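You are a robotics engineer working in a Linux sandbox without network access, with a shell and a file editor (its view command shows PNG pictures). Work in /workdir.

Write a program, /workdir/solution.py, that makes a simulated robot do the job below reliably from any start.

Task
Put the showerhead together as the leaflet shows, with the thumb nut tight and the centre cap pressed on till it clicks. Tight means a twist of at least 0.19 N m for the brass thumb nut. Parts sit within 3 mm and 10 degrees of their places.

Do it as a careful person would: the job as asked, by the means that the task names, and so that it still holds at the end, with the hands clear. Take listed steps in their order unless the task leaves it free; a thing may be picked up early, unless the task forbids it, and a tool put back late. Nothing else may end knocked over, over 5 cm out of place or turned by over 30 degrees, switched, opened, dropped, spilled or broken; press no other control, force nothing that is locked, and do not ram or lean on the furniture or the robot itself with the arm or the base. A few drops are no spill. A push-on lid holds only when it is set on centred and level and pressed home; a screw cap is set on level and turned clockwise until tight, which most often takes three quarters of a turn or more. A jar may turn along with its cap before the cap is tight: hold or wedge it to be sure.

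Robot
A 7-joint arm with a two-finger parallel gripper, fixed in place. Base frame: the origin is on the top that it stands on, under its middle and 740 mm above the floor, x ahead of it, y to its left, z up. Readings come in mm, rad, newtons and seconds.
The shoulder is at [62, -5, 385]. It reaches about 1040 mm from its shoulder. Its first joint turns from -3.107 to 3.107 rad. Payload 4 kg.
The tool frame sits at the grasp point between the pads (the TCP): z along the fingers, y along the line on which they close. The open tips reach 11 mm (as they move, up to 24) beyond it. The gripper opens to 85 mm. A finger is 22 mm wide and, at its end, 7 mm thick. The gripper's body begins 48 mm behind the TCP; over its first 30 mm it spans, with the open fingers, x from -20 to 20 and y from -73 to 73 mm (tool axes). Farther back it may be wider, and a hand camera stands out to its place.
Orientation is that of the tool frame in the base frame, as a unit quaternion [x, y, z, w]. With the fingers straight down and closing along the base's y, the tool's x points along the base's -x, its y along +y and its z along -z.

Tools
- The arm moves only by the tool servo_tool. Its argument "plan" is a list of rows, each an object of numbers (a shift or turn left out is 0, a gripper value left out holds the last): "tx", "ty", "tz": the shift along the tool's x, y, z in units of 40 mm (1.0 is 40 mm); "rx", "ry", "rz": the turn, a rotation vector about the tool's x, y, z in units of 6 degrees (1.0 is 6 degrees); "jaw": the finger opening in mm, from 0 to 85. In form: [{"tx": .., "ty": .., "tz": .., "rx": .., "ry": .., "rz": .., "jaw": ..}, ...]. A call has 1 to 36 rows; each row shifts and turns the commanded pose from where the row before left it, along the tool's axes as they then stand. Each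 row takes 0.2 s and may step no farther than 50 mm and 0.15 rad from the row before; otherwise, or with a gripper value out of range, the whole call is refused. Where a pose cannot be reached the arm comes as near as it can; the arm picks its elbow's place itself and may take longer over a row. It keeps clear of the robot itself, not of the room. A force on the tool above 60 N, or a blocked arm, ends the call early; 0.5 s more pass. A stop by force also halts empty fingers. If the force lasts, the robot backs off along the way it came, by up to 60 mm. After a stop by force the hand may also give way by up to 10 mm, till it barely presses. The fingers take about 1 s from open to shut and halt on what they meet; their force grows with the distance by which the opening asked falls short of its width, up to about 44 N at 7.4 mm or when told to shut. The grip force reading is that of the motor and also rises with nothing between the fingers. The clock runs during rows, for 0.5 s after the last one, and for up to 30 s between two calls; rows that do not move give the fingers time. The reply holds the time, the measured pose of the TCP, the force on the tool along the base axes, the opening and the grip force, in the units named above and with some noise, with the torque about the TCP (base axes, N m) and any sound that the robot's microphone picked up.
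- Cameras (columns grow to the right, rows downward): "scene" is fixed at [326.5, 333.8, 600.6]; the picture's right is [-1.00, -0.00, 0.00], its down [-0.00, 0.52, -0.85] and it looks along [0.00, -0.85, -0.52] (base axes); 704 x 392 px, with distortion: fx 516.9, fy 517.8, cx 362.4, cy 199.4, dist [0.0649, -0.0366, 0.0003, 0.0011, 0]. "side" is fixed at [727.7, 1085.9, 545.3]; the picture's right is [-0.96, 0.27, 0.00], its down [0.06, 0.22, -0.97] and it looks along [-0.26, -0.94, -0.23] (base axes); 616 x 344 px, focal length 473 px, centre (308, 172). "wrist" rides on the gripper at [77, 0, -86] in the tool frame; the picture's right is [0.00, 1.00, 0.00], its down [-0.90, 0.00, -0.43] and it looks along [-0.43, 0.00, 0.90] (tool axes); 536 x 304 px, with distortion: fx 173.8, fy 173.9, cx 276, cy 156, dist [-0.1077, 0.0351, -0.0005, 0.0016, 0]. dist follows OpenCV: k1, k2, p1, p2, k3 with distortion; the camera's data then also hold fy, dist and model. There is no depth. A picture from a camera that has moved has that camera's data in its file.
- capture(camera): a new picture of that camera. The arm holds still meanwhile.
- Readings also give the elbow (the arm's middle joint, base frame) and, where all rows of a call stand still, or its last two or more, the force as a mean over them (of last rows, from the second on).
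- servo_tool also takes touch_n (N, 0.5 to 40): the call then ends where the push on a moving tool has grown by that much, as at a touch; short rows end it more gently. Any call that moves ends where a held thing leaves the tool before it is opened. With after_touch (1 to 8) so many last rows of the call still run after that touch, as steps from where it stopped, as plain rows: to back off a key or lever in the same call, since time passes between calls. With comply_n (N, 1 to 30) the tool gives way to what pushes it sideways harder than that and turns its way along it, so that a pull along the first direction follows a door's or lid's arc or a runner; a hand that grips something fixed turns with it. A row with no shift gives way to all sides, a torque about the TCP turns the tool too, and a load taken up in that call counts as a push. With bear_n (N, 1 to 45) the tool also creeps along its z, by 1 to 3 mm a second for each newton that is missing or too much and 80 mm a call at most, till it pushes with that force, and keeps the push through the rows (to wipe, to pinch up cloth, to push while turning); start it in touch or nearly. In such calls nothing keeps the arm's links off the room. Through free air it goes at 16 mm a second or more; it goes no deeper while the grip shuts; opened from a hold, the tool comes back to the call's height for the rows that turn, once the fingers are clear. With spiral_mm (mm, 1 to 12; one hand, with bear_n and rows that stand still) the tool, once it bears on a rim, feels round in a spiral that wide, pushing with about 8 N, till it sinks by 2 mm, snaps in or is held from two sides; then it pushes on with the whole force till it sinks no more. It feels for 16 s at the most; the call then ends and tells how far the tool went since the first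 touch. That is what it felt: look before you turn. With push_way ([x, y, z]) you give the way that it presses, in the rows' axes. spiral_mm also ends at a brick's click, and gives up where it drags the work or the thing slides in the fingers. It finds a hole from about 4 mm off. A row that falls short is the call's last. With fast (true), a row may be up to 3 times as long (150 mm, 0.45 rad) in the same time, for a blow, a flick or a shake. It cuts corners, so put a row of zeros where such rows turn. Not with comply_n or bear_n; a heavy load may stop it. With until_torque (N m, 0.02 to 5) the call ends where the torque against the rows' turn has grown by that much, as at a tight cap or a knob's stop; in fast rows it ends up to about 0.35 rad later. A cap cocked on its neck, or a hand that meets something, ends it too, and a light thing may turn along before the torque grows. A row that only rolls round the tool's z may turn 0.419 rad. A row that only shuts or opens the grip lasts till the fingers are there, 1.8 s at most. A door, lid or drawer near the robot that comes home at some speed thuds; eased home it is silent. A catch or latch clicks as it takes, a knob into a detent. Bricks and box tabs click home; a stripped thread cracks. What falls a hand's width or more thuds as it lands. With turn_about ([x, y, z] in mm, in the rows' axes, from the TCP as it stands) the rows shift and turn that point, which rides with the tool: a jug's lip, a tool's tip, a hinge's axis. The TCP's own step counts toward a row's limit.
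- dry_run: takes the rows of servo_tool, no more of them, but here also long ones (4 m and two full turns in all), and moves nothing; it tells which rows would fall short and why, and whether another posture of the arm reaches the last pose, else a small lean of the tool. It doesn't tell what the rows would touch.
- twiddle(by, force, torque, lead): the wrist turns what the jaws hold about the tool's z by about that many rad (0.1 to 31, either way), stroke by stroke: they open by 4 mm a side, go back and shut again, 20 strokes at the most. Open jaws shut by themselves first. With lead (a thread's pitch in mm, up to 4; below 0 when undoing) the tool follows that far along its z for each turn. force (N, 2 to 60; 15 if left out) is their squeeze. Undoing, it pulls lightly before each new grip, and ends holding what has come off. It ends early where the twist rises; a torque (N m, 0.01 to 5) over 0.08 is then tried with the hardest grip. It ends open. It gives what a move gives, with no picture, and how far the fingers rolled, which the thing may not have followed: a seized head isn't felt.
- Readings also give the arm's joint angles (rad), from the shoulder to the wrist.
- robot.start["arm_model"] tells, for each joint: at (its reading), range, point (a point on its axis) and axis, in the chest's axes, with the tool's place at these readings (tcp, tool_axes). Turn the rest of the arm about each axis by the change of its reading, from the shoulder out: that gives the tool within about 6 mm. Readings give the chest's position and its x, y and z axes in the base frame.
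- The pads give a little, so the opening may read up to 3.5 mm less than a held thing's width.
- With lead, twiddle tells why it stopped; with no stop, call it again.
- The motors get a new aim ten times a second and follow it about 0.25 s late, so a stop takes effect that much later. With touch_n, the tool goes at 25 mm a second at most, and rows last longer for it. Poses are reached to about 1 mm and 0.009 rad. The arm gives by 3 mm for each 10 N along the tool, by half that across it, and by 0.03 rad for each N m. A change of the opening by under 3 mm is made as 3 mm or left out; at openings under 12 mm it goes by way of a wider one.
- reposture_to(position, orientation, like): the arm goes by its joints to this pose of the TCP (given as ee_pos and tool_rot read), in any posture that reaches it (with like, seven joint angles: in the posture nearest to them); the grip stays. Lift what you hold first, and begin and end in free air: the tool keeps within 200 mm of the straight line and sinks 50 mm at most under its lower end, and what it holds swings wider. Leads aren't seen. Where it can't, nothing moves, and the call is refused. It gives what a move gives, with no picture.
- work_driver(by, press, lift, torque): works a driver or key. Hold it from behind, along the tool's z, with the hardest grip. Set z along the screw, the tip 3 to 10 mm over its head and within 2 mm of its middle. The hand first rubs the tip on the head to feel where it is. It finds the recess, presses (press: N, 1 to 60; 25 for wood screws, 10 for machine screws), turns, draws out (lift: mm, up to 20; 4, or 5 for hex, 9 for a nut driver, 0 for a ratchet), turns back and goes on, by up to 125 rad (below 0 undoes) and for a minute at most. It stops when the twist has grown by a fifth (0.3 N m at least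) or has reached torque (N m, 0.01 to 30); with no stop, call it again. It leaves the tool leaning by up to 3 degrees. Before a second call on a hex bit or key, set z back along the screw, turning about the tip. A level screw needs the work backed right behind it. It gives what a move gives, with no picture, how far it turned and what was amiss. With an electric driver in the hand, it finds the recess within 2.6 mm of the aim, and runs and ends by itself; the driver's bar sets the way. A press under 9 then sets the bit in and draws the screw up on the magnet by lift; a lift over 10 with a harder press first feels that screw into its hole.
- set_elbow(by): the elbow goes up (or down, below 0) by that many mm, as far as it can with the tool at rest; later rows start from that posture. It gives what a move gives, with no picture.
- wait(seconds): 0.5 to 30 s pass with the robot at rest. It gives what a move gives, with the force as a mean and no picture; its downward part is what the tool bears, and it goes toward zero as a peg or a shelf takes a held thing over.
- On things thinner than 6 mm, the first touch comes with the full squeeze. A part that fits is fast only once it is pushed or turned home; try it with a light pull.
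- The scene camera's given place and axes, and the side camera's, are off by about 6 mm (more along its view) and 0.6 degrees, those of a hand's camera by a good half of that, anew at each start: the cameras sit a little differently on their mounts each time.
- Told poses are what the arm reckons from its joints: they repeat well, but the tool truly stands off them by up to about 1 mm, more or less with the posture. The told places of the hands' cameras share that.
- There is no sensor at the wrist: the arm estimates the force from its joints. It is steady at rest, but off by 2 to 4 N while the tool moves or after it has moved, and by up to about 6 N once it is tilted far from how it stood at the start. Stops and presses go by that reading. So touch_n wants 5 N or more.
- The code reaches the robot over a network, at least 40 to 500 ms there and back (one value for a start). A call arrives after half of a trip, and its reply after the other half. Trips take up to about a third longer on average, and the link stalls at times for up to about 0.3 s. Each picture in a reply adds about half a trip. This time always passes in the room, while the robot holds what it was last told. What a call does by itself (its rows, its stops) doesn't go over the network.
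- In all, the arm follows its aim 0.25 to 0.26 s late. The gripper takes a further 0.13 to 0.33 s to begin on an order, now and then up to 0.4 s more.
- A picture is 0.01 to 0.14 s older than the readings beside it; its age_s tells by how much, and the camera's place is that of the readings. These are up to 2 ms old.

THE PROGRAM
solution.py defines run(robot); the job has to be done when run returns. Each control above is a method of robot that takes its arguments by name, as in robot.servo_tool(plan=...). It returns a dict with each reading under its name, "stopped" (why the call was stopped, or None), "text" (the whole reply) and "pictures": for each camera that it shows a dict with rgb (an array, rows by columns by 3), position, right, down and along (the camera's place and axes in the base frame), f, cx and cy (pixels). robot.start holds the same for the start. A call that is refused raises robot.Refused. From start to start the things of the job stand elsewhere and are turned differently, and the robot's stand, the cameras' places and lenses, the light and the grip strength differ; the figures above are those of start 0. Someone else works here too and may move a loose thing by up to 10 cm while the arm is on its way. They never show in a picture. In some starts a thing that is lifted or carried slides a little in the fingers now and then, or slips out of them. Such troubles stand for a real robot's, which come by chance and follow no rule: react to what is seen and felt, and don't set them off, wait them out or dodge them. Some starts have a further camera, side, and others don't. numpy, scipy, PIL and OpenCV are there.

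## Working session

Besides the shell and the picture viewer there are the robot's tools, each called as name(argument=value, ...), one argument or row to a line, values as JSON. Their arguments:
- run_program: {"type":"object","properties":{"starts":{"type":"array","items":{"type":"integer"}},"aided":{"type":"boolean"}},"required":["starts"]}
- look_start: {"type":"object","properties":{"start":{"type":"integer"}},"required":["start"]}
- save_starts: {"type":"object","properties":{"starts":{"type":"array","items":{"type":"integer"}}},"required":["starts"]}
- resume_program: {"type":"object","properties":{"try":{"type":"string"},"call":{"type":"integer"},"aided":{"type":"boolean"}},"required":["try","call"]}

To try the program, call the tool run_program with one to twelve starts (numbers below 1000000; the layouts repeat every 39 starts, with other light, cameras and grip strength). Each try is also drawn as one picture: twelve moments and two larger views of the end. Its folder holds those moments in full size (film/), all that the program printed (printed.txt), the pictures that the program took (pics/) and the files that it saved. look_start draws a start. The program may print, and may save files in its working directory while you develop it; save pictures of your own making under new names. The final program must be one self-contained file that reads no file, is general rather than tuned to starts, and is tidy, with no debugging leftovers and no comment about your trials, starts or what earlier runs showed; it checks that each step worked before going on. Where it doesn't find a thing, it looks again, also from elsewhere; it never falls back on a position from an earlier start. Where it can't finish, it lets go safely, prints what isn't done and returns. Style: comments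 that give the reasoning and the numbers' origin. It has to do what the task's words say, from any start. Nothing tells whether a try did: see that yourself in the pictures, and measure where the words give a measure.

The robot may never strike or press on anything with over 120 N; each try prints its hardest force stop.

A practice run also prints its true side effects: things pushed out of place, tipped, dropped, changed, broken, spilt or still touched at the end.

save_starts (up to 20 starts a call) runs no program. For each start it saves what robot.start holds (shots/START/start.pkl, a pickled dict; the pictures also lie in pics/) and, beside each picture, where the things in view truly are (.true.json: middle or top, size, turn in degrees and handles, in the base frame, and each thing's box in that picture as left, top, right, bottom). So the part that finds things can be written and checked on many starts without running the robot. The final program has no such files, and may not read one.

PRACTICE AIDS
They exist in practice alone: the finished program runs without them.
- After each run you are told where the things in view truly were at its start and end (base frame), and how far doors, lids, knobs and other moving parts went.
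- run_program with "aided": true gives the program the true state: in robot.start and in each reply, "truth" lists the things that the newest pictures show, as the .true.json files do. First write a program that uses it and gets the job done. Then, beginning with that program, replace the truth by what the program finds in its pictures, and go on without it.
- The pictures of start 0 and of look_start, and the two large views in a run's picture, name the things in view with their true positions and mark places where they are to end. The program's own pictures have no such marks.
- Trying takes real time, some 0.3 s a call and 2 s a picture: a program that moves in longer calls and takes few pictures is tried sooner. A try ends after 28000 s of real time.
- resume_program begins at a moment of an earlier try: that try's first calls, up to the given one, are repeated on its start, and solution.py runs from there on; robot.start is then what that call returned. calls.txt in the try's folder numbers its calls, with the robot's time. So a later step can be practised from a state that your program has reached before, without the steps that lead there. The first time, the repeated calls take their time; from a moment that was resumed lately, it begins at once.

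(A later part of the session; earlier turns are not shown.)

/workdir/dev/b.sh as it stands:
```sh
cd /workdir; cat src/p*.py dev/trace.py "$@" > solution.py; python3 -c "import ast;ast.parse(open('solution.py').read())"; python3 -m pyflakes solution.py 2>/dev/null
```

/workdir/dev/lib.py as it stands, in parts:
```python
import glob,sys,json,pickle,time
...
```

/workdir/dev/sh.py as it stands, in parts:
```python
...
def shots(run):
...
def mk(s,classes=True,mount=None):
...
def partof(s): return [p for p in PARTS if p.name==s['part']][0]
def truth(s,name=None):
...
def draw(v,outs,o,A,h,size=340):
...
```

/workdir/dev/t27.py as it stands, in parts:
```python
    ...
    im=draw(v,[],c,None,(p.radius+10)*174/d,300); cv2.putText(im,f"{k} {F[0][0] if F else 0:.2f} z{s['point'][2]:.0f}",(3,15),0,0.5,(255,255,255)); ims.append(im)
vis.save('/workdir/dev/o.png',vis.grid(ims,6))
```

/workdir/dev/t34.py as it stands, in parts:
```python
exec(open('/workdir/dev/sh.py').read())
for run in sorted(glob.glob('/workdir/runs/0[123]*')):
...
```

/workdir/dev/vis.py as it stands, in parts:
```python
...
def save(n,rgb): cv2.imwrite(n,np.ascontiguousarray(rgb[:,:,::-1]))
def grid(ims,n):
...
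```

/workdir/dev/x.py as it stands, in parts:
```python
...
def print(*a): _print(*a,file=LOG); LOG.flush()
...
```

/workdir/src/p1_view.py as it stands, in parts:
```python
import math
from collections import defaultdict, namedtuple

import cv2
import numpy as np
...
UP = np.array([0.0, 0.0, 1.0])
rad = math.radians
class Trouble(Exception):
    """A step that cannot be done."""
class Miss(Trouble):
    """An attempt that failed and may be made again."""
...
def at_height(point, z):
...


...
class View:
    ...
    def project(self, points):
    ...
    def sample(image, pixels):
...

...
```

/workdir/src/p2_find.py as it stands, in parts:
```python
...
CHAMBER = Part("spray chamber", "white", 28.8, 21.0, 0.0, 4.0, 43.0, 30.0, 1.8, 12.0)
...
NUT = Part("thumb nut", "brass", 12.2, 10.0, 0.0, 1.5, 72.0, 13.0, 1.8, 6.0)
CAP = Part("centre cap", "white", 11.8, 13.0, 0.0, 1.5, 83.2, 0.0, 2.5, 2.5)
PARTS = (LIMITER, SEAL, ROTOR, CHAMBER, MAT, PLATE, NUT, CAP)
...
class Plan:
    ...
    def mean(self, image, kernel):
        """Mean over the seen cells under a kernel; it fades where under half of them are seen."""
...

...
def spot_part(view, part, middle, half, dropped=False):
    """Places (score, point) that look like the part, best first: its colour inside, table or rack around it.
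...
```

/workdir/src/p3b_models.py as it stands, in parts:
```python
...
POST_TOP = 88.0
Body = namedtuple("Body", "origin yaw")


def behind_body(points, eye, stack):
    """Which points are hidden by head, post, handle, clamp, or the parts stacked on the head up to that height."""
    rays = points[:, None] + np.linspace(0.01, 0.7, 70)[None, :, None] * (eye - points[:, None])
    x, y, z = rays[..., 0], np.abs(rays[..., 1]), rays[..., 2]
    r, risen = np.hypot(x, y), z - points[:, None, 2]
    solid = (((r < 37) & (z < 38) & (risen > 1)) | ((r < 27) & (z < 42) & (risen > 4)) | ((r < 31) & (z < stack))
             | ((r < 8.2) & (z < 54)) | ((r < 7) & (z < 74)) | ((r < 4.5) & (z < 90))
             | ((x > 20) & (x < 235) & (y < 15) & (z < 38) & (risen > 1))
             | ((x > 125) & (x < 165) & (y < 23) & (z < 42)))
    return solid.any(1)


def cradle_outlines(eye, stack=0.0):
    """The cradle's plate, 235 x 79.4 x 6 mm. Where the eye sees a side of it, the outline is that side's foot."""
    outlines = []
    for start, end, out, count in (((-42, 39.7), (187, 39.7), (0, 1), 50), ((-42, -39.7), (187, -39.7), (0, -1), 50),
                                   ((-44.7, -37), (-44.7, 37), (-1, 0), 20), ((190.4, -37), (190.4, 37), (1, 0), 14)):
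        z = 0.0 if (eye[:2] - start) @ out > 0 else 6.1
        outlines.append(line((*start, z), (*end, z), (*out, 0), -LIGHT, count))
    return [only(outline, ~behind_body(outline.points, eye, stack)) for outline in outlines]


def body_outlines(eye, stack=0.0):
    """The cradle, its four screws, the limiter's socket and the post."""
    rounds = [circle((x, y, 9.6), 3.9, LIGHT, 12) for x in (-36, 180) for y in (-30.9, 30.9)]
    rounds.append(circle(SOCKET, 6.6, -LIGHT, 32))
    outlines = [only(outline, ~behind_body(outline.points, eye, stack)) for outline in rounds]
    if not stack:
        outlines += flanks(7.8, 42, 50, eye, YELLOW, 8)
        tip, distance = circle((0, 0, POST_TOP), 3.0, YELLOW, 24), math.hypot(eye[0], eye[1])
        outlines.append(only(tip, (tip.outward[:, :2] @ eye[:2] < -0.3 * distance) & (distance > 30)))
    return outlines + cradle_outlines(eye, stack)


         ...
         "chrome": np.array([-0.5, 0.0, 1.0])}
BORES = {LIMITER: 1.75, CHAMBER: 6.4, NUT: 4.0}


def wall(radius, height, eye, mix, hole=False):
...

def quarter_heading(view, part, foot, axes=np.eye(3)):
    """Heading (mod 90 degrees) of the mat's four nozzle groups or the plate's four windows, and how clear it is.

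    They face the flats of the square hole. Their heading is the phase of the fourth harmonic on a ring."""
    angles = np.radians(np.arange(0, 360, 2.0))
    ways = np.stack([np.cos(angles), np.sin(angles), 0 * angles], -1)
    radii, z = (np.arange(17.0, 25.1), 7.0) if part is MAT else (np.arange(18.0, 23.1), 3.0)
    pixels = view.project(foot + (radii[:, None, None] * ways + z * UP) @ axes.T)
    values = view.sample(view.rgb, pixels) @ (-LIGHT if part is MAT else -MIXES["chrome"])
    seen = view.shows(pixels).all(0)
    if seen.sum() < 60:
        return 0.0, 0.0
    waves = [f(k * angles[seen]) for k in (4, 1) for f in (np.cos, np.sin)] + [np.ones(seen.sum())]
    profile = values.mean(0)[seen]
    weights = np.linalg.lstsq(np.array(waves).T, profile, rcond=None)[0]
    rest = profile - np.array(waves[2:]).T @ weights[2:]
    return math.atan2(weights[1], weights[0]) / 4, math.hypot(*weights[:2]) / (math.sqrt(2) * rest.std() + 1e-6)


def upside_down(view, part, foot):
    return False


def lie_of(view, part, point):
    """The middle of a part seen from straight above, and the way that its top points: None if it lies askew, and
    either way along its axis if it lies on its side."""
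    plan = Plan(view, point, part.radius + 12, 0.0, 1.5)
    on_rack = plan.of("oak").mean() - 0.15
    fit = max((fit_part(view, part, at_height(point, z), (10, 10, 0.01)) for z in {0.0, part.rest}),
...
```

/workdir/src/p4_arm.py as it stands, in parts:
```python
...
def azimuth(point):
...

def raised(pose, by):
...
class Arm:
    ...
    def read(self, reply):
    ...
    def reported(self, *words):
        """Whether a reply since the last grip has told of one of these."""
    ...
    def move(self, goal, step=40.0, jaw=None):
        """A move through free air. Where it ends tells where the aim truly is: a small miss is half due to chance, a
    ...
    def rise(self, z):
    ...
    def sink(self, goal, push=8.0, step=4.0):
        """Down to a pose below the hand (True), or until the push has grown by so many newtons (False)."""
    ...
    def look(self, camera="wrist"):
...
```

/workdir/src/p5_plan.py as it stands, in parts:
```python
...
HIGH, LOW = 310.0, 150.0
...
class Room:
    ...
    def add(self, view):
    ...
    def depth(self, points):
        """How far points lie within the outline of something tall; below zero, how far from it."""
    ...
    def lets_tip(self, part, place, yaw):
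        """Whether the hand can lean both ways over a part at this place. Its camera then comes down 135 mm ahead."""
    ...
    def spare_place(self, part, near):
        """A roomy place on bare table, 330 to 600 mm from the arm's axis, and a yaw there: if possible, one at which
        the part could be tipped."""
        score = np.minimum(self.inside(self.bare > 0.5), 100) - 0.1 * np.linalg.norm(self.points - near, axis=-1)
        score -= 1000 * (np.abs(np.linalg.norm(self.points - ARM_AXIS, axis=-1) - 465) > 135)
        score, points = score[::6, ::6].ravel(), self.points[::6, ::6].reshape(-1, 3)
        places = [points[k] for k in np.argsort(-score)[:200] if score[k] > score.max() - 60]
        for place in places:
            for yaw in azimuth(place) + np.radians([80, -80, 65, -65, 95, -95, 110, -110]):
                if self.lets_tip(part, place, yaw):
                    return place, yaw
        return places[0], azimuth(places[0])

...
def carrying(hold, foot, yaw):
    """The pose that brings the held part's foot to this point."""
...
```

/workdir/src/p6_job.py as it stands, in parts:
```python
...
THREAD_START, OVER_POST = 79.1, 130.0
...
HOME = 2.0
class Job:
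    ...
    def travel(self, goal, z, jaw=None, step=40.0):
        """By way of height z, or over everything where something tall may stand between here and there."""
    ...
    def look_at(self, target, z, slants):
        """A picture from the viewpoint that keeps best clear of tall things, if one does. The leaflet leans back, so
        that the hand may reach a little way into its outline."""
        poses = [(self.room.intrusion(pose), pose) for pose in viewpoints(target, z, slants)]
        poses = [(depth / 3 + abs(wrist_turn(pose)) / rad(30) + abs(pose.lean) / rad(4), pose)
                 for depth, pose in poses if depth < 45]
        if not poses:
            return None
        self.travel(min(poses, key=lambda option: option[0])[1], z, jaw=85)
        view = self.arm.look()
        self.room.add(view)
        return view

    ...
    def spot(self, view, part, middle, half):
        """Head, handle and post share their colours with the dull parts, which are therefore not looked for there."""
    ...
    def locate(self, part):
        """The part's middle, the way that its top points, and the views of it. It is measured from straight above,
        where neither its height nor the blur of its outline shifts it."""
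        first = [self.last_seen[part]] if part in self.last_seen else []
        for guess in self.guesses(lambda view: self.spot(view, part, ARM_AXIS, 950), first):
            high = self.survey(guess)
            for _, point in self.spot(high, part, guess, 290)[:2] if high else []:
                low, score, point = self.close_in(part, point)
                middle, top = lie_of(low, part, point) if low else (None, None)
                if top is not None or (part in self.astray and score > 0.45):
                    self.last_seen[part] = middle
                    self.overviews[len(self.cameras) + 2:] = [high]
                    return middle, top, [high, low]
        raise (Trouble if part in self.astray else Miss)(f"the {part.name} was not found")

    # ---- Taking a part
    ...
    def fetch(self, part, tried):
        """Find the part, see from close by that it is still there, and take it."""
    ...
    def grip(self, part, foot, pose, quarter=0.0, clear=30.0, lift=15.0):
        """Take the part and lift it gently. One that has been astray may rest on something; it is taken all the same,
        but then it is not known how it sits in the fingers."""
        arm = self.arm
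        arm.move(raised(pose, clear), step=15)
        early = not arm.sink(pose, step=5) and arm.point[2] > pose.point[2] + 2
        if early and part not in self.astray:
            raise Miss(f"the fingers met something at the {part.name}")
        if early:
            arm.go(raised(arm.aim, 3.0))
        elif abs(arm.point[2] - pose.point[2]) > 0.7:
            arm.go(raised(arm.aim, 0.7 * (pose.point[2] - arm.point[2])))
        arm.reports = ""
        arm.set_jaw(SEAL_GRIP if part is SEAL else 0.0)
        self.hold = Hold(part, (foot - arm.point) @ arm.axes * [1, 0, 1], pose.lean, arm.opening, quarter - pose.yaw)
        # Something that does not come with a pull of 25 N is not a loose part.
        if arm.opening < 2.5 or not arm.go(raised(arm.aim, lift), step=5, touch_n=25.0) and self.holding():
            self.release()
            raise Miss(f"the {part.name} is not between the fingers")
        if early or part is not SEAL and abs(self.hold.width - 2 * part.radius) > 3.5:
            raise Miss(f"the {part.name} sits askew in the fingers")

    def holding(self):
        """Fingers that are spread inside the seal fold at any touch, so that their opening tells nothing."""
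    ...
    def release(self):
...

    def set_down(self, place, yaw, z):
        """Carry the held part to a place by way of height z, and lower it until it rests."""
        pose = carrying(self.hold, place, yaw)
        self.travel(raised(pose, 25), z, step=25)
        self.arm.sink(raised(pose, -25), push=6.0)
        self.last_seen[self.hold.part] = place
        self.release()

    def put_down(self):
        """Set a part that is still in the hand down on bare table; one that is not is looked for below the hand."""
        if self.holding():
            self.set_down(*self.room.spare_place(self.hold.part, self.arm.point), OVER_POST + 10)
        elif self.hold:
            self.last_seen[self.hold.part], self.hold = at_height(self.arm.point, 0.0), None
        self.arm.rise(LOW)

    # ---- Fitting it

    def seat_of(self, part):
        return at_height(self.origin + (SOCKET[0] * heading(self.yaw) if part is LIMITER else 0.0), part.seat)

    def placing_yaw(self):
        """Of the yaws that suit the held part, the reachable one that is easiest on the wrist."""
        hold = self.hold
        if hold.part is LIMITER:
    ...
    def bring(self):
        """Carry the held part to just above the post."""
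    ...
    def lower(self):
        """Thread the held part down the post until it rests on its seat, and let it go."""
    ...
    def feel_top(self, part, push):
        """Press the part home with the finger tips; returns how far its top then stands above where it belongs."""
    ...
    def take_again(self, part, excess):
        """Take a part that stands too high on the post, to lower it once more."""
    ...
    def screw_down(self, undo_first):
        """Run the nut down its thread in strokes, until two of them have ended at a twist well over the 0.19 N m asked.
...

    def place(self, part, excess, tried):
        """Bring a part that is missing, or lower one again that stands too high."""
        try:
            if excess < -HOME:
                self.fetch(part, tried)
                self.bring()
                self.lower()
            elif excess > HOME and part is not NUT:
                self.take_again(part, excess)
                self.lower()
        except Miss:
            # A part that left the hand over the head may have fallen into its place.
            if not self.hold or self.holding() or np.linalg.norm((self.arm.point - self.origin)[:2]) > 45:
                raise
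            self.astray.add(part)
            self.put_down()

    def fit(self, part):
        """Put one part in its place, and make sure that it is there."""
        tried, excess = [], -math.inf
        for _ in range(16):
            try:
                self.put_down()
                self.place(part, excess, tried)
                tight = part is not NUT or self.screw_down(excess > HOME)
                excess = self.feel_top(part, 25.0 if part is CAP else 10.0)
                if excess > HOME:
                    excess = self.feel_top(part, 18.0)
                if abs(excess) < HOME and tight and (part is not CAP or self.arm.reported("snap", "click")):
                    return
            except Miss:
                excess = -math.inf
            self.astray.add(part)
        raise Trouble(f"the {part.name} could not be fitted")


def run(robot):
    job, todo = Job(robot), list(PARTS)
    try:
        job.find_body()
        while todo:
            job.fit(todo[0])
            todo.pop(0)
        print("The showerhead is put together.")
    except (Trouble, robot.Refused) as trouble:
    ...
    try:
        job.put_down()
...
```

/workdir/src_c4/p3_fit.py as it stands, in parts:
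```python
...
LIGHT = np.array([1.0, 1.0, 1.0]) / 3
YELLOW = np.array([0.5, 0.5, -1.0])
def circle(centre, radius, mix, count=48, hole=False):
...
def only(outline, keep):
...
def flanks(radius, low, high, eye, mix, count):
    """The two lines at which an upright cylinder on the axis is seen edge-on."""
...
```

```bash
cd /workdir; grep -n "STATE\|MISS\|TROUBLE\|set_right\|Trace\|! \|> set_down" runs/031_start14/log.txt | cut -c1-260 | tail -50; tail -75 runs/031_start14/log.txt | head -52 | cut -c1-250
```

```text
35:STATE spray chamber [612.09  -3.56  10.5 ] [0. 0. 1.] [{'name': 'white spray chamber', 'centre': [613.0, -4.0, 11.0], 'size': [58.0, 58.0, 21.0], 'yaw': -109.0, 'tilt': 0, 'foot_top_z': [0.0, 21.0]}]
36:> set_right spray chamber [612.09  -3.56  10.5 ] [-0. -0. -1.] [view,view] [] 
46: > set_down [380. 140.   0.] -0.72 140.00 
68:STATE spray chamber [380.68 139.93  10.5 ] [0. 0. 1.] [{'name': 'white spray chamber', 'centre': [381.0, 140.0, 11.0], 'size': [58.0, 58.0, 21.0], 'yaw': -116.0, 'tilt': 0, 'foot_top_z': [0.0, 21.0]}]
69:> set_right spray chamber [380.68 139.93  10.5 ] [-0. -0. -1.] [view,view] [] 
78: > set_down [380.68 139.93   0.  ] 5.59 0.00 
102:STATE spray chamber [381.98 141.03  28.8 ] [-0.77  0.64  0.  ] [{'name': 'white spray chamber', 'centre': [383.0, 141.0, 29.0], 'size': [58.0, 58.0, 21.0], 'yaw': -130.0, 'tilt': 90, 'foot_top_z': [-7.0, 65.0]}]
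103:> set_right spray chamber [381.98 141.03  28.8 ] [-0.77  0.64  0.  ] [view,view] [] 
113: > set_down [381.98 141.03   0.  ] -0.69 0.00 
155:STATE spray chamber [382.5  140.06  10.5 ] [0. 0. 1.] [{'name': 'white spray chamber', 'centre': [383.0, 140.0, 11.0], 'size': [58.0, 58.0, 21.0], 'yaw': -146.0, 'tilt': 180, 'foot_top_z': [0.0, 21.0]}]
173:STATE thumb nut [570.53 214.17   5.  ] [0. 0. 1.] [{'name': 'brass thumb nut', 'centre': [571.0, 214.0, 5.0], 'size': [26.0, 26.0, 10.0], 'yaw': -174.0, 'tilt': 0, 'foot_top_z': [0.0, 10.0]}]
174:> set_right thumb nut [570.53 214.17   5.  ] [-0. -0. -1.] [view,view] [] 
184: > set_down [350. 350.   0.] -0.26 140.00 
206:STATE thumb nut [349.44 350.1    5.  ] [0. 0. 1.] [{'name': 'brass thumb nut', 'centre': [350.0, 350.0, 5.0], 'size': [26.0, 26.0, 10.0], 'yaw': 147.0, 'tilt': 0, 'foot_top_z': [0.0, 10.0]}]
207:> set_right thumb nut [349.44 350.1    5.  ] [-0. -0. -1.] [view,view] [] 
216: > set_down [349.44 350.1    0.  ] 6.11 0.00 
238:STATE thumb nut [350.48 353.77  12.2 ] [-0.99  0.16  0.  ] [{'name': 'brass thumb nut', 'centre': [351.0, 353.0, 13.0], 'size': [26.0, 26.0, 10.0], 'yaw': 81.0, 'tilt': 90, 'foot_top_z': [-1.0, 27.0]}]
239:> set_right thumb nut [350.48 353.77  12.2 ] [-0.99  0.16  0.  ] [view,view] [] 
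249: > set_down [260. 290.   0.] -0.43 140.00 
271:STATE thumb nut [260.48 291.48  12.2 ] [-0.9   0.44  0.  ] [{'name': 'brass thumb nut', 'centre': [261.0, 291.0, 13.0], 'size': [26.0, 26.0, 10.0], 'yaw': -115.0, 'tilt': 90, 'foot_top_z': [0.0, 27.0]}]
272:> set_right thumb nut [260.48 291.48  12.2 ] [-0.9   0.44  0.  ] [view,view] [] 
282: > set_down [350. 350.   0.] -0.26 140.00 
304:STATE thumb nut [348.21 345.18  12.2 ] [-0.96  0.27  0.  ] [{'name': 'brass thumb nut', 'centre': [349.0, 345.0, 13.0], 'size': [26.0, 26.0, 10.0], 'yaw': 75.0, 'tilt': 90, 'foot_top_z': [-3.0, 29.0]}]
305:> set_right thumb nut [348.21 345.18  12.2 ] [-0.96  0.27  0.  ] [view,view] [] 
314: > set_down [348.21 345.18   0.  ] -0.28 0.00 
357: > set_down [230. 290.   0.] -0.36 140.00 
380:STATE nozzle mat [230.77 288.98   2.  ] [0. 0. 1.] [{'name': 'blue nozzle mat', 'centre': [231.0, 289.0, 5.0], 'size': [57.0, 57.0, 9.0], 'yaw': 132.0, 'tilt': 0, 'foot_top_z': [0.0, 9.0]}]
381:> set_right nozzle mat [230.77 288.98   2.  ] [-0. -0. -1.] [view,view] [] 
390: !  grip Miss('the nozzle mat sits askew in the fingers')
391:!  set_right Miss('the nozzle mat sits askew in the fingers')
392:MISS the nozzle mat sits askew in the fingers
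394: > set_down [140. 380.   0.] 3.28 140.00 
403: !  set_down Miss('the arm does not reach its pose')
404:!  put_down Miss('the arm does not reach its pose')
405:TROUBLE the arm does not reach its pose
407: > set_down [140. 380.   0.] 3.28 140.00 
415: !  set_down Miss('the arm does not reach its pose')
416:!  put_down Miss('the arm does not reach its pose')
417:Traceback (most recent call last):
443:Traceback (most recent call last):
448:    log('TROUBLE', e); job.put_down()
  #209 t354 servo4 [223.71 290.01 139.97] F [-1.1 -2.5  0.9] Tz -0.16 w 41.3 g 17.8 J3 -1.00 J7 1.82 e566   
  #210 t357 servo22 [194.61 328.51 139.87] F [ 0.1 -3.4 -0.7] Tz -0.17 w 41.6 g 17.8 J3 -0.78 J7 1.20 e638  ['out of reach, approached as far as the arm can: row 10 (row 10: joint 4, 5 at its end (1 is at the shoulder); short by 5.0 mm and 0.122 rad)
  #211 t358 servo2 [194.71 328.51 139.87] F [ 0.1 -3.3 -0.7] Tz -0.16 w 41.3 g 18.4 J3 -0.78 J7 1.20 e638   
  #212 t359 servo14 [195.51 329.01 139.97] F [-0.5 -3.7 -0.4] Tz -0.22 w 41.3 g 17.9 J3 -0.78 J7 1.18 e639  ['out of reach, approached as far as the arm can: row 1 (row 1: joint 4, 5 at its end (1 is at the shoulder); short by 5.0 mm and 0.105 rad)']
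  #213 t360 servo2 [195.41 328.91 139.97] F [-0.5 -3.7 -0.3] Tz -0.21 w 41.3 g 17.8 J3 -0.78 J7 1.18 e639   
  #214 t361 servo13 [195.31 330.51 139.67] F [ 0.9 -2.  -0.5] Tz -0.07 w 41.3 g 18.1 J3 -0.77 J7 1.18 e639  ['out of reach, approached as far as the arm can: row 1 (row 1: joint 4, 5 at its end (1 is at the shoulder); short by 5.0 mm and 0.122 rad)']
  #215 t362 servo2 [195.31 330.51 139.57] F [ 1.1 -1.5 -0.5] Tz -0.03 w 41.3 g 17.9 J3 -0.77 J7 1.18 e639   
  #216 t365 servo9 [224.21 289.41 140.57] F [-2.4 -1.8  0.9] Tz -0.13 w 41.3 g 18.2 J3 -1.16 J7 1.64 e520   
 !  set_down Miss('the arm does not reach its pose')
!  put_down Miss('the arm does not reach its pose')
TROUBLE the arm does not reach its pose
> put_down 
 > set_down [140. 380.   0.] 3.28 140.00 
  #217 t368 servo22 [194.21 326.31 139.97] F [-0.5 -3.9 -2. ] Tz -0.15 w 41.3 g 18.2 J3 -0.78 J7 1.21 e635  ['out of reach, approached as far as the arm can: row 9 (row 9: joint 4, 5 at its end (1 is at the shoulder); short by 2.0 mm and 0.052 rad)']
  #218 t369 servo2 [194.41 326.31 139.87] F [-0.5 -3.9 -2.1] Tz -0.15 w 41.3 g 18.3 J3 -0.77 J7 1.20 e635   
  #219 t370 servo14 [196.01 327.51 139.57] F [-0.6 -3.7 -0.1] Tz -0.19 w 41.3 g 18.1 J3 -0.78 J7 1.19 e636  ['out of reach, approached as far as the arm can: row 1 (row 1: joint 4, 5 at its end (1 is at the shoulder); short by 5.0 mm and 0.105 rad)']
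  #220 t371 servo2 [195.91 327.31 139.57] F [-0.7 -3.7 -0.1] Tz -0.2 w 41.3 g 18.1 J3 -0.78 J7 1.19 e636   
  #221 t372 servo14 [196.01 328.81 139.77] F [-0.8 -3.9 -0.1] Tz -0.26 w 41.3 g 17.9 J3 -0.77 J7 1.19 e636  ['out of reach, approached as far as the arm can: row 1 (row 1: joint 4, 5 at its end (1 is at the shoulder); short by 5.0 mm and 0.105 rad)']
  #222 t373 servo2 [195.91 328.81 139.87] F [-0.8 -3.9 -0.2] Tz -0.27 w 41.3 g 17.9 J3 -0.77 J7 1.19 e636   
  #223 t375 servo9 [223.61 288.91 141.37] F [-1.1  0.3 -0.6] Tz 0.03 w 41.3 g 17.6 J3 -1.16 J7 1.65 e524   
 !  set_down Miss('the arm does not reach its pose')
!  put_down Miss('the arm does not reach its pose')
Traceback (most recent call last):
  File "solution.py", line 1403, in _run
    job.put_down()
    ~~~~~~~~~~~~^^
  File "solution.py", line 1337, in g
    r = f(*a, **k)
  File "solution.py", line 1141, in put_down
    self.set_down(*self.room.spare_place(self.hold.part, self.arm.point), OVER_POST + 10)
    ~~~~~~~~~~~~~^^^^^^^^^^^^^^^^^^^^^^^^^^^^^^^^^^^^^^^^^^^^^^^^^^^^^^^^^^^^^^^^^^^^^^^^
  File "solution.py", line 1337, in g
    r = f(*a, **k)
  File "solution.py", line 1133, in set_down
    self.travel(raised(pose, 25), z, step=25)
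    ~~~~~~~~~~~^^^^^^^^^^^^^^^^^^^^^^^^^^^^^^
  File "solution.py", line 919, in travel
    arm.travel(goal, z, jaw, step)
    ~~~~~~~~~~^^^^^^^^^^^^^^^^^^^^
  File "solution.py", line 655, in travel
    self.move(goal._replace(point=at_height(goal.point, z)), step, jaw)
    ~~~~~~~~~^^^^^^^^^^^^^^^^^^^^^^^^^^^^^^^^^^^^^^^^^^^^^^^^^^^^^^^^^^
  File "solution.py", line 645, in move
    raise Miss("the arm does not reach its pose")
<run_path>.Miss: the arm does not reach its pose

During handling of the above exception, another exception occurred:

Traceback (most recent call last):
  File "solution.py", line 1376, in run
    spy = Spy(robot); _run(spy)
                      ~~~~^^^^^
```

```bash
cd /workdir; sed -n '104,156p;315,345p;381,392p' runs/031_start14/log.txt | cut -c1-200 | grep -v "< spot"
```

```text
 < choose_grip P([390.37 134.08  22.85],-40,-38)
 #58 t103 servo9 [390.75 134.19 149.48] F [-0.5 -2.4  1.6] Tz 0.02 w 71.3 g 0.1 J3 -0.80 J7 1.81 e666   
 #59 t104 servo1 [390.15 134.39 112.98] F [-2.  -2.4  0.5] Tz -0.17 w 71.3 g 0.1 J3 -0.75 J7 1.78 e642   
 > grip spray chamber [381.98 141.03   0.  ] P([390.37 134.08  22.85],-40,-38) {'clear': 65.6}
  #60 t105 servo3 [389.75 134.09  89.08] F [-1.6 -2.2  0.3] Tz -0.26 w 71.3 g 0.1 J3 -0.88 J7 1.98 e532   
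  #61 t108 servo14 [389.85 134.49  22.08] F [-1.9 -4.   0.6] Tz -0.36 w 71.3 g 0.0 J3 -0.81 J7 2.00 e480 {'touch_n': 8.0}  
  #62 t109 servo1 [391.05 133.59  23.68] F [-0.8 -3.1 -0.9] Tz -0.25 w 71.3 g 0.0 J3 -0.81 J7 2.00 e481   
  #63 t112 servo3 [390.45 134.39  23.38] F [-1.5 -4.3  0.1] Tz -0.42 w 57.2 g 21.0 J3 -0.81 J7 2.00 e481   
  #64 t113 servo3 [390.15 133.99  38.48] F [-0.1 -1.3  1.3] Tz -0.03 w 57.2 g 20.6 J3 -0.83 J7 1.99 e492 {'touch_n': 25.0}  foot 15.1
 > set_down [381.98 141.03   0.  ] -0.69 0.00 
  #65 t116 servo13 [386.05 138.19  46.48] F [ 1.7 -2.   1.2] Tz -0.02 w 57.2 g 20.3 J3 0.73 J7 0.59 e465   
  #66 t119 servo13 [386.35 136.99  21.68] F [ 1.2 -1.1  2.2] Tz -0.18 w 57.2 g 21.1 J3 0.70 J7 0.55 e439 {'touch_n': 6.0} ["stopped in row 9: touch; the commanded pose now lies on the row's line, as f
  > release 
   #67 t121 servo3 [386.35 136.89  21.68] F [ 1.3 -1.2  1.5] Tz -0.17 w 67.2 g 0.1 J3 0.70 J7 0.55 e439   
   #68 t122 servo3 [386.65 137.29  37.18] F [0.2 0.  0.9] Tz -0.2 w 67.2 g 0.0 J3 0.72 J7 0.56 e456   
   #69 t123 servo4 [386.45 136.69 130.28] F [ 1.7 -2.  -0.5] Tz -0.11 w 67.2 g 0.1 J3 0.81 J7 0.67 e564   
 #70 t126 servo7 [386.45 137.09 130.48] F [-0.6 -0.5  0.1] Tz 0.0 w 67.2 g 0.1 J3 -0.29 J7 1.63 e727   
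> put_down 
 #71 t127 servo1 [386.75 137.89 149.78] F [ 0.6 -1.6 -0.5] Tz 0.02 w 67.2 g 0.0 J3 -0.38 J7 1.60 e735   
> locate spray chamber 
 #72 t129 servo6 [386.35 136.79 310.38] F [-0.1 -1.9 -0.5] Tz 0.05 w 67.2 g 0.0 J3 -0.61 J7 1.85 e790   
 #73 t131 servo9 [409.15 152.09 310.48] F [ 0.7 -3.7 -1.1] Tz -0.04 w 85.3 g 0.1 J3 -1.05 J7 2.67 e760   
 #74 shot13 wrist truth [383. 140.   0.] yaw -146.0 tilt 180
 > close_in spray chamber [ 348.48 -138.47   14.7 ] 
 < close_in [None,0.00,[ 348.48 -138.47   14.7 ]]
 > close_in spray chamber [ 639.48 -133.97   14.7 ] 
 < close_in [None,0.00,[ 639.48 -133.97   14.7 ]]
 #75 t135 servo7 [637.75  -7.76 308.75] F [-2.3 -1.1  1.3] Tz 0.08 w 85.3 g 0.0 J3 -0.91 J7 2.74 e657   
 #76 shot14 wrist truth [383. 140.   0.] yaw -146.0 tilt 180
 > close_in spray chamber [ 718.5 -149.    14.7] 
 < close_in [None,0.00,[ 718.5 -149.    14.7]]
 > close_in spray chamber [ 577.5 -122.    14.7] 
  #77 t138 servo10 [554.74 -47.86 150.55] F [-1.4 -2.   0.6] Tz -0.07 w 85.3 g 0.0 J3 -0.54 J7 1.51 e671   
  #78 shot15 wrist truth [383. 140.   0.] yaw -146.0 tilt 180
  #79 t142 servo11 [444.55  23.65 150.74] F [-1.3 -1.  -0.1] Tz -0.03 w 85.3 g 0.2 J3 -0.85 J7 2.30 e687   
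  #80 shot16 wrist truth [383. 140.   0.] yaw -146.0 tilt 180
  #81 t144 servo4 [311.76 108.26 150.84] F [-0.7 -0.9 -1.1] Tz -0.01 w 85.3 g 0.1 J3 -0.87 J7 2.05 e723   
  #82 shot17 wrist truth [383. 140.   0.] yaw -146.0 tilt 180
 < close_in [view,0.57,[384.  137.5  14.7]]
 < fit_part Fit([382.5  140.06  -0.  ],1.00,0.14)
< locate [[382.5  140.06  10.5 ],[0. 0. 1.],[view,view]]
STATE spray chamber [382.5  140.06  10.5 ] [0. 0. 1.] [{'name': 'white spray chamber', 'centre': [383.0, 140.0, 11.0], 'size': [58.0, 58.0, 21.0], 'yaw': -146.0, 'tilt': 180, 'foot_top_z': [0.0, 21.0]
> locate thumb nut 
  #169 t286 servo13 [334.83 349.55  50.01] F [ 2.8 -3.  -2.1] Tz -0.01 w 25.1 g 20.4 J3 0.23 J7 0.23 e548   
  #170 t288 servo13 [334.43 349.15  24.01] F [-1.3 -2.9 -0.2] Tz 0.18 w 25.1 g 20.6 J3 0.23 J7 0.19 e524 {'touch_n': 6.0} ["stopped in row 9: touch; the commanded pose now lies on the row's line, as f
  > release 
   #171 t290 servo3 [334.53 349.05  24.01] F [-1.2 -2.9 -0.3] Tz 0.16 w 35.1 g 0.1 J3 0.23 J7 0.19 e524   
   #172 t292 servo3 [334.13 348.45  39.71] F [ 1.7 -3.2  1.1] Tz 0.09 w 35.1 g 0.1 J3 0.23 J7 0.21 e540   
   #173 t293 servo4 [334.53 348.55 130.51] F [ 0.5 -1.  -1.1] Tz -0.22 w 35.1 g 0.0 J3 0.21 J7 0.37 e625   
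 #174 t295 servo7 [334.43 349.35 130.41] F [ 0.  -2.4 -0.2] Tz -0.03 w 35.1 g 0.1 J3 -0.47 J7 1.48 e688   
> put_down 
 #175 t296 servo1 [335.03 348.85 149.81] F [ 0.  -2.2  1.1] Tz 0.01 w 35.1 g 0.1 J3 -0.50 J7 1.50 e698   
> fetch nozzle mat [] 
 > locate nozzle mat 
  #176 t299 servo6 [335.23 348.65 310.81] F [-0.2 -2.5  1.1] Tz 0.03 w 35.1 g 0.0 J3 -0.65 J7 1.66 e757   
  #177 t303 servo13 [755.83 107.75 306.91] F [ 1.5 -0.5 -0.1] Tz -0.11 w 85.3 g 0.1 J3 -0.69 J7 2.90 e620   
  #178 t304 servo2 [755.13 108.45 308.11] F [ 1.4  0.3 -0.1] Tz -0.15 w 85.3 g 0.0 J3 -0.69 J7 2.89 e622   
  #179 t305 servo1 [756.83 110.25 310.21] F [ 0.6 -1.1 -0.2] Tz -0.05 w 84.8 g 0.1 J3 -0.69 J7 2.89 e621   
  #180 shot28 wrist truth [789. 113.  20.] yaw 163.0 tilt 0
  > close_in nozzle mat [789.  113.   22.8] 
   #181 t307 servo5 [713.03 101.25 149.8 ] F [ 1.5 -1.7  0.2] Tz 0.01 w 85.3 g 0.0 J3 -0.66 J7 2.85 e552   
   #182 shot29 wrist truth [789. 113.  20.] yaw 163.0 tilt 0
  < close_in [view,1.00,[789.  113.   22.8]]
  < fit_part Fit([790.08 110.59   0.  ],0.32,0.25)
  < fit_part Fit([788.64 113.2   20.  ],1.00,0.07)
 < locate [[788.64 113.2   22.  ],[0. 0. 1.],[view,view]]
 < choose_grip P([787.3  112.97  37.88],10,4)
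> set_right nozzle mat [230.77 288.98   2.  ] [-0. -0. -1.] [view,view] [] 
 < choose_grip P([223.61 290.24  22.88],-10,-38)
 #203 t344 servo10 [223.01 289.41 149.97] F [-1.6 -3.1 -0.2] Tz -0.15 w 70.5 g 0.0 J3 -0.81 J7 1.68 e680   
 #204 t345 servo1 [223.01 290.71 112.67] F [-0.2 -4.  -1.2] Tz -0.18 w 70.5 g 0.0 J3 -0.74 J7 1.65 e655   
 > grip nozzle mat [230.77 288.98   0.  ] P([223.61 290.24  22.88],-10,-38) {'clear': 12.0}
  #205 t347 servo6 [223.41 290.71  35.07] F [ 0.2 -3.2  1.1] Tz -0.23 w 70.5 g 0.1 J3 -0.79 J7 1.93 e504   
  #206 t348 servo3 [223.81 290.11  22.77] F [-1.  -4.7 -1.3] Tz -0.3 w 70.5 g 0.0 J3 -0.77 J7 1.93 e494 {'touch_n': 8.0}  
  #207 t350 servo3 [223.61 290.21  24.07] F [-1.4 -4.8  4.1] Tz -0.33 w 43.5 g 18.5 J3 -0.78 J7 1.93 e495   
  #208 t352 servo3 [223.51 289.51  37.47] F [-1.  -3.1 -1.3] Tz -0.38 w 41.6 g 18.0 J3 -0.80 J7 1.92 e505 {'touch_n': 25.0}  foot 13.4
 !  grip Miss('the nozzle mat sits askew in the fingers')
!  set_right Miss('the nozzle mat sits askew in the fingers')
MISS the nozzle mat sits askew in the fingers
```

```bash
cd /workdir; cat > dev/t35.py <<'EOF'
exec(open('/workdir/dev/sh.py').read())
run=sys.argv[1]; S=shots(run); ims=[]
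for a in sys.argv[2:]:
    k,name=a.split(':'); k=int(k); s=S[k]; v=mk(s); p=[q for q in PARTS if name in q.name][0]; f,t=truth(s,p.name)
    if f is None: print(a,'no truth'); continue
    c=np.array(t['centre']); d=np.linalg.norm(c-v.position); F=spot_part(v,p,c,40,True)
    im=draw(v,[],c,None,(p.radius+14)*v.focal[0]/d,300); cv2.putText(im,f"{k} {F[0][0] if F else 0:.2f} z{s['point'][2]:.0f} tilt{t['tilt']}",(3,15),0,0.5,(0,0,255)); ims.append(im)
vis.save('/workdir/dev/o.png',vis.grid(ims,6))
EOF
python3 dev/t35.py runs/031_start14 9:chamber 11:chamber 12:chamber 13:chamber 17:chamber 21:nut 22:nut 23:nut 31:nut 32:nut
```

```text
(no output)
```

View /workdir/dev/o.png

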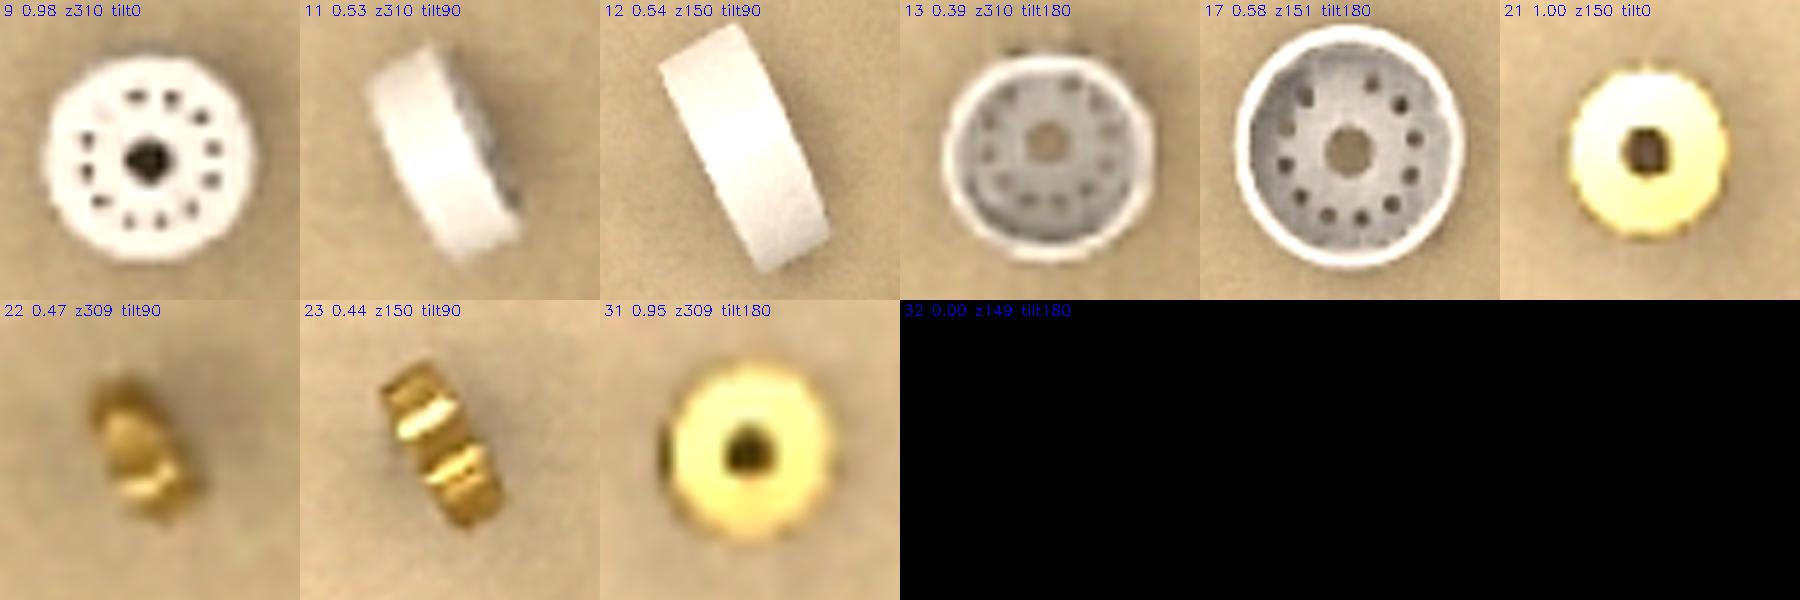

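```bash
cd /workdir; python3 - <<'EOF'
def sub(path, old, new):
    s=open(path).read(); assert s.count(old)==1, (path, old, s.count(old)); open(path,'w').write(s.replace(old,new))
sub('src/p3b_models.py','''def upside_down(view, part, foot):
    return False
''','''def upside_down(view, part, foot):
    """Chamber and cap are cups: with the open side up, they are darker inside than on the rim. The other parts look
    the same both ways."""
    if part not in HOLLOWS:
        return False
    inside, rim = (view.sample(view.rgb, view.project(circle(foot + part.height * UP, radius, LIGHT).points)).mean()
                   for radius in HOLLOWS[part])
    return inside < 0.9 * rim
''')
sub('src/p3b_models.py','''NUT: 4.0}
''','''NUT: 4.0}
HOLLOWS = {CHAMBER: (22.5, 27.2), CAP: (2.0, 8.5)}
''')
sub('src/p2_find.py','most=4','most=6')
sub('src/p5_plan.py','''            for yaw in azimuth(place) + np.radians([80, -80, 65, -65, 95, -95, 110, -110]):
                if self.lets_tip(part, place, yaw):
                    return place, yaw
''','''            for yaw in azimuth(place) + np.radians([85, -85, 100, -100, 70, -70]):
                if all(self.lets_tip(part, place, yaw + rad(off)) for off in (0, -10, 10)):
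                    return place, yaw
''')
P='src/p6_job.py'
s=open(P).read()
a=s.index('    def place(self'); b=s.index('def run(robot)')
s=s[:a]+'''    def fit(self, part):
        """Put one part in its place, and make sure that it is there."""
        arm, tried, excess = self.arm, [], -math.inf
        for _ in range(18):
            try:
                self.put_down()
                if excess < -HOME:
                    self.fetch(part, tried)
                    self.bring()
                    self.lower()
                elif excess > HOME and part is not NUT:
                    self.take_again(part, excess)
                    self.lower()
                tight = part is not NUT or self.screw_down(excess > HOME)
                excess = self.feel_top(part, 25.0 if part is CAP else 10.0)
                if excess > HOME:
                    excess = self.feel_top(part, 18.0)
                if abs(excess) < HOME and tight and (part is not CAP or arm.reported("snap", "click")):
                    return
            except Miss:
                # A part that left the hand over the head may have fallen into its place, which is felt next.
                over_head = not self.holding() and np.linalg.norm((arm.point - self.origin)[:2]) < 45
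                excess = 0.0 if over_head else -math.inf
        raise Trouble(f"the {part.name} could not be fitted")


'''+s[b:]
a=s.index('    def set_down(self'); b=s.index('    # ---- Fitting it')
s=s[:a]+'''    def set_down(self, place, yaw, z):
        """Carry the held part at height z to a place, or as far as the arm gets, and lower it until it rests."""
        arm, pose = self.arm, carrying(self.hold, place, yaw)
        with suppress(Miss):
            self.travel(raised(pose, max(25.0, z - pose.point[2])), z, step=25)
        if self.holding():
            arm.sink(raised(arm.aim, pose.point[2] - 25 - arm.aim.point[2]), push=6.0)
        self.last_seen[self.hold.part] = at_height(arm.point + arm.axes @ self.hold.foot, 0.0)
        self.release()

    def put_down(self):
        """Set a part that is still in the hand down on bare table; one that is not is looked for below the hand."""
        if self.holding():
            place, yaw = self.room.spare_place(self.hold.part, self.arm.point)
            self.set_down(place, yaw if abs(self.hold.lean) < rad(22) else azimuth(place), OVER_POST + 10)
        elif self.hold:
            self.last_seen[self.hold.part], self.hold = at_height(self.arm.point, 0.0), None
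        self.arm.rise(LOW)

'''+s[b:]
open(P,'w').write(s)
sub('src/p1_view.py','from collections import defaultdict, namedtuple\n','from collections import defaultdict, namedtuple\nfrom contextlib import suppress\n')
sub(P,'''            for _, point in self.spot(high, part, guess, 290)[:2] if high else []:
''','''            found = self.spot(high, part, guess, 290) if high else []
            for point in [point for _, point in found if self.room.depth(point) < -5][:2]:
''')
sub(P,'''        raise (Trouble if part in self.astray else Miss)(f"the {part.name} was not found")
''','''        if part in self.astray:
            raise Trouble(f"the {part.name} was not found")
        self.astray.add(part)
        return self.locate(part)
''')
sub(P,'''        arm = self.arm
        arm.move(raised(pose, clear), step=15)
        early = not arm.sink(pose, step=5) and arm.point[2] > pose.point[2] + 2
        if early and part not in self.astray:
''','''        arm, untouched = self.arm, part not in self.astray
        arm.move(raised(pose, clear), step=15)
        self.astray.add(part)
        early = not arm.sink(pose, step=5) and arm.point[2] > pose.point[2] + 2
        if early and untouched:
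''')
sub(P,'''> 3.5:
            raise Miss(f"the {part.name} sits askew''','''> 3.5:
            self.hold = self.hold._replace(lean=0.0)
            raise Miss(f"the {part.name} sits askew''')
sub(P,'''        self.travel(min(poses, key=lambda option: option[0])[1], z, jaw=85)
        view = self.arm.look()
''','''        with suppress(Miss):
            self.travel(min(poses, key=lambda option: option[0])[1], z, jaw=85)
        view = self.arm.look()
''')
sub('src/p3b_models.py','''Body = namedtuple("Body", "origin yaw")
''','')
s=open('src/p3b_models.py').read()
s=s.replace('def behind_body(points, eye, stack):','def behind_body(points, eye):').replace('head, post, handle, clamp, or the parts stacked on the head up to that height.','head, post, handle or clamp.')
s=s.replace(' | ((r < 31) & (z < stack))','').replace('(eye, stack=0.0)','(eye)').replace('eye, stack)','eye)')
s=s.replace('''    if not stack:
        outlines += flanks(7.8, 42, 50, eye, YELLOW, 8)
        tip, distance = circle((0, 0, POST_TOP), 3.0, YELLOW, 24), math.hypot(eye[0], eye[1])
        outlines.append(only(tip, (tip.outward[:, :2] @ eye[:2] < -0.3 * distance) & (distance > 30)))
    return outlines + cradle_outlines(eye)''','''    tip, distance = circle((0, 0, POST_TOP), 3.0, YELLOW, 24), math.hypot(eye[0], eye[1])
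    outlines.append(only(tip, (tip.outward[:, :2] @ eye[:2] < -0.3 * distance) & (distance > 30)))
    return outlines + flanks(7.8, 42, 50, eye, YELLOW, 8) + cradle_outlines(eye)''')
s=s.replace('def quarter_heading(view, part, foot, axes=np.eye(3)):','def quarter_heading(view, part, foot):').replace('foot + (radii[:, None, None] * ways + z * UP) @ axes.T','foot + radii[:, None, None] * ways + z * UP')
open('src/p3b_models.py','w').write(s)
EOF
grep -n "stack" src/*.py | grep -v "np.stack\|vstack"
cat > dev/t36.py <<'EOF'
exec(open('/workdir/dev/sh.py').read())
for run in sorted(glob.glob('/workdir/runs/0[123]*')):
    try: S=shots(run)
    except Exception as e: continue
    for k,s in enumerate(S):
        if s['camera']!='wrist' or not 140<s['point'][2]<170 or s['origin'] is None or s['hold'] or s['part'] not in (CAP.name,CHAMBER.name): continue
        p=partof(s); v=mk(s); F=spot_part(v,p,v.position*[1,1,0],30,True)
        if not F: continue
        m,top=lie_of(v,p,F[0][1]); f,t=truth(s)
        foot=m-p.height/2*UP
        a,b=(v.sample(v.rgb,v.project(circle(foot+p.height*UP,r,LIGHT).points)).mean() for r in HOLLOWS[p])
        print(run[-11:],k,p.name,round(F[0][0],2),top,t and t['tilt'],'%.0f %.0f %.2f'%(a,b,a/b))
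EOF
python3 dev/t36.py
```

```text
023_start13 23 spray chamber 0.94 [0. 0. 1.] 0 178 172 1.03
023_start13 43 centre cap 1.0 [0. 0. 1.] 0 175 165 1.06
023_start13 47 centre cap 0.99 [-0. -0. -1.] 180 80 183 0.44
023_start13 52 centre cap 1.0 [0. 0. 1.] 0 195 184 1.06
023_start25 26 spray chamber 0.38 [0. 0. 1.] 0 217 213 1.02
023_start25 56 centre cap 1.0 [0. 0. 1.] 0 212 205 1.03
023_start37 30 spray chamber 0.27 [0. 0. 1.] 0 215 209 1.03
023_start37 33 spray chamber 0.41 [0. 0. 1.] 0 205 198 1.04
023_start37 56 centre cap 1.0 [0. 0. 1.] 0 189 180 1.05
/023_start9 51 centre cap 0.99 [0. 0. 1.] 0 218 208 1.04
027_start14 14 centre cap 0.99 [0. 0. 1.] 0 240 230 1.04
027_start14 16 centre cap 0.99 [0. 0. 1.] 0 232 219 1.06
028_start14 18 centre cap 1.0 [0. 0. 1.] 0 234 219 1.07
028_start14 20 centre cap 0.99 [0. 0. 1.] 0 236 225 1.05
028_start14 22 centre cap 0.67 [-0.63  0.78  0.  ] 90 241 175 1.38
029_start14 16 centre cap 1.0 [0. 0. 1.] 0 251 246 1.02
029_start14 18 centre cap 1.0 [0. 0. 1.] 0 243 232 1.05
029_start14 20 centre cap 0.99 [0. 0. 1.] 0 237 227 1.04
029_start14 22 centre cap 0.66 [-0.77  0.64  0.  ] 90 244 177 1.38
029_start14 24 centre cap 0.98 [-0. -0. -1.] None 116 249 0.47
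030_start14 42 spray chamber 0.29 [0. 0. 1.] None 224 224 1.00
030_start14 44 spray chamber 0.27 [0. 0. 1.] None 222 224 0.99
031_start14 8 spray chamber 0.27 [0. 0. 1.] 0 238 238 1.00
031_start14 10 spray chamber 0.31 [0. 0. 1.] 0 245 244 1.01
031_start14 12 spray chamber 0.43 [-0.77  0.64  0.  ] 90 164 158 1.04
031_start14 15 spray chamber 0.36 None 180 127 121 1.05
```

```bash
cd /workdir; sed -i 's/F=spot_part(v,p,v.position\*\[1,1,0\],30,True)/F=[x for x in spot_part(v,p,v.position*[1,1,0],150,True) if np.linalg.norm((x[1]-v.position)[:2])<40]/' dev/t36.py; python3 dev/t36.py | grep chamber; sh dev/b.sh
```

```text
023_start13 23 spray chamber 0.94 [0. 0. 1.] 0 178 172 1.03
023_start25 26 spray chamber 0.94 [0. 0. 1.] 0 217 213 1.02
023_start37 30 spray chamber 0.95 [0. 0. 1.] 0 215 209 1.03
023_start37 33 spray chamber 0.96 [0. 0. 1.] 0 205 198 1.04
030_start14 42 spray chamber 0.92 [0. 0. 1.] None 224 224 1.00
030_start14 44 spray chamber 0.92 [0. 0. 1.] None 222 224 0.99
031_start14 8 spray chamber 0.93 [0. 0. 1.] 0 238 238 1.00
031_start14 10 spray chamber 0.91 [0. 0. 1.] 0 245 244 1.01
031_start14 12 spray chamber 0.54 [-0.77  0.64  0.  ] 90 164 158 1.04
031_start14 16 spray chamber 0.3 None 180 106 101 1.04
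031_start14 17 spray chamber 0.58 [-0. -0. -1.] 180 135 239 0.57
```

```bash
cd /workdir; sed -i 's/return inside < 0.9 \* rim/return inside < 0.8 * rim/' src/p3b_models.py; sh dev/b.sh
```

```text
(no output)
```

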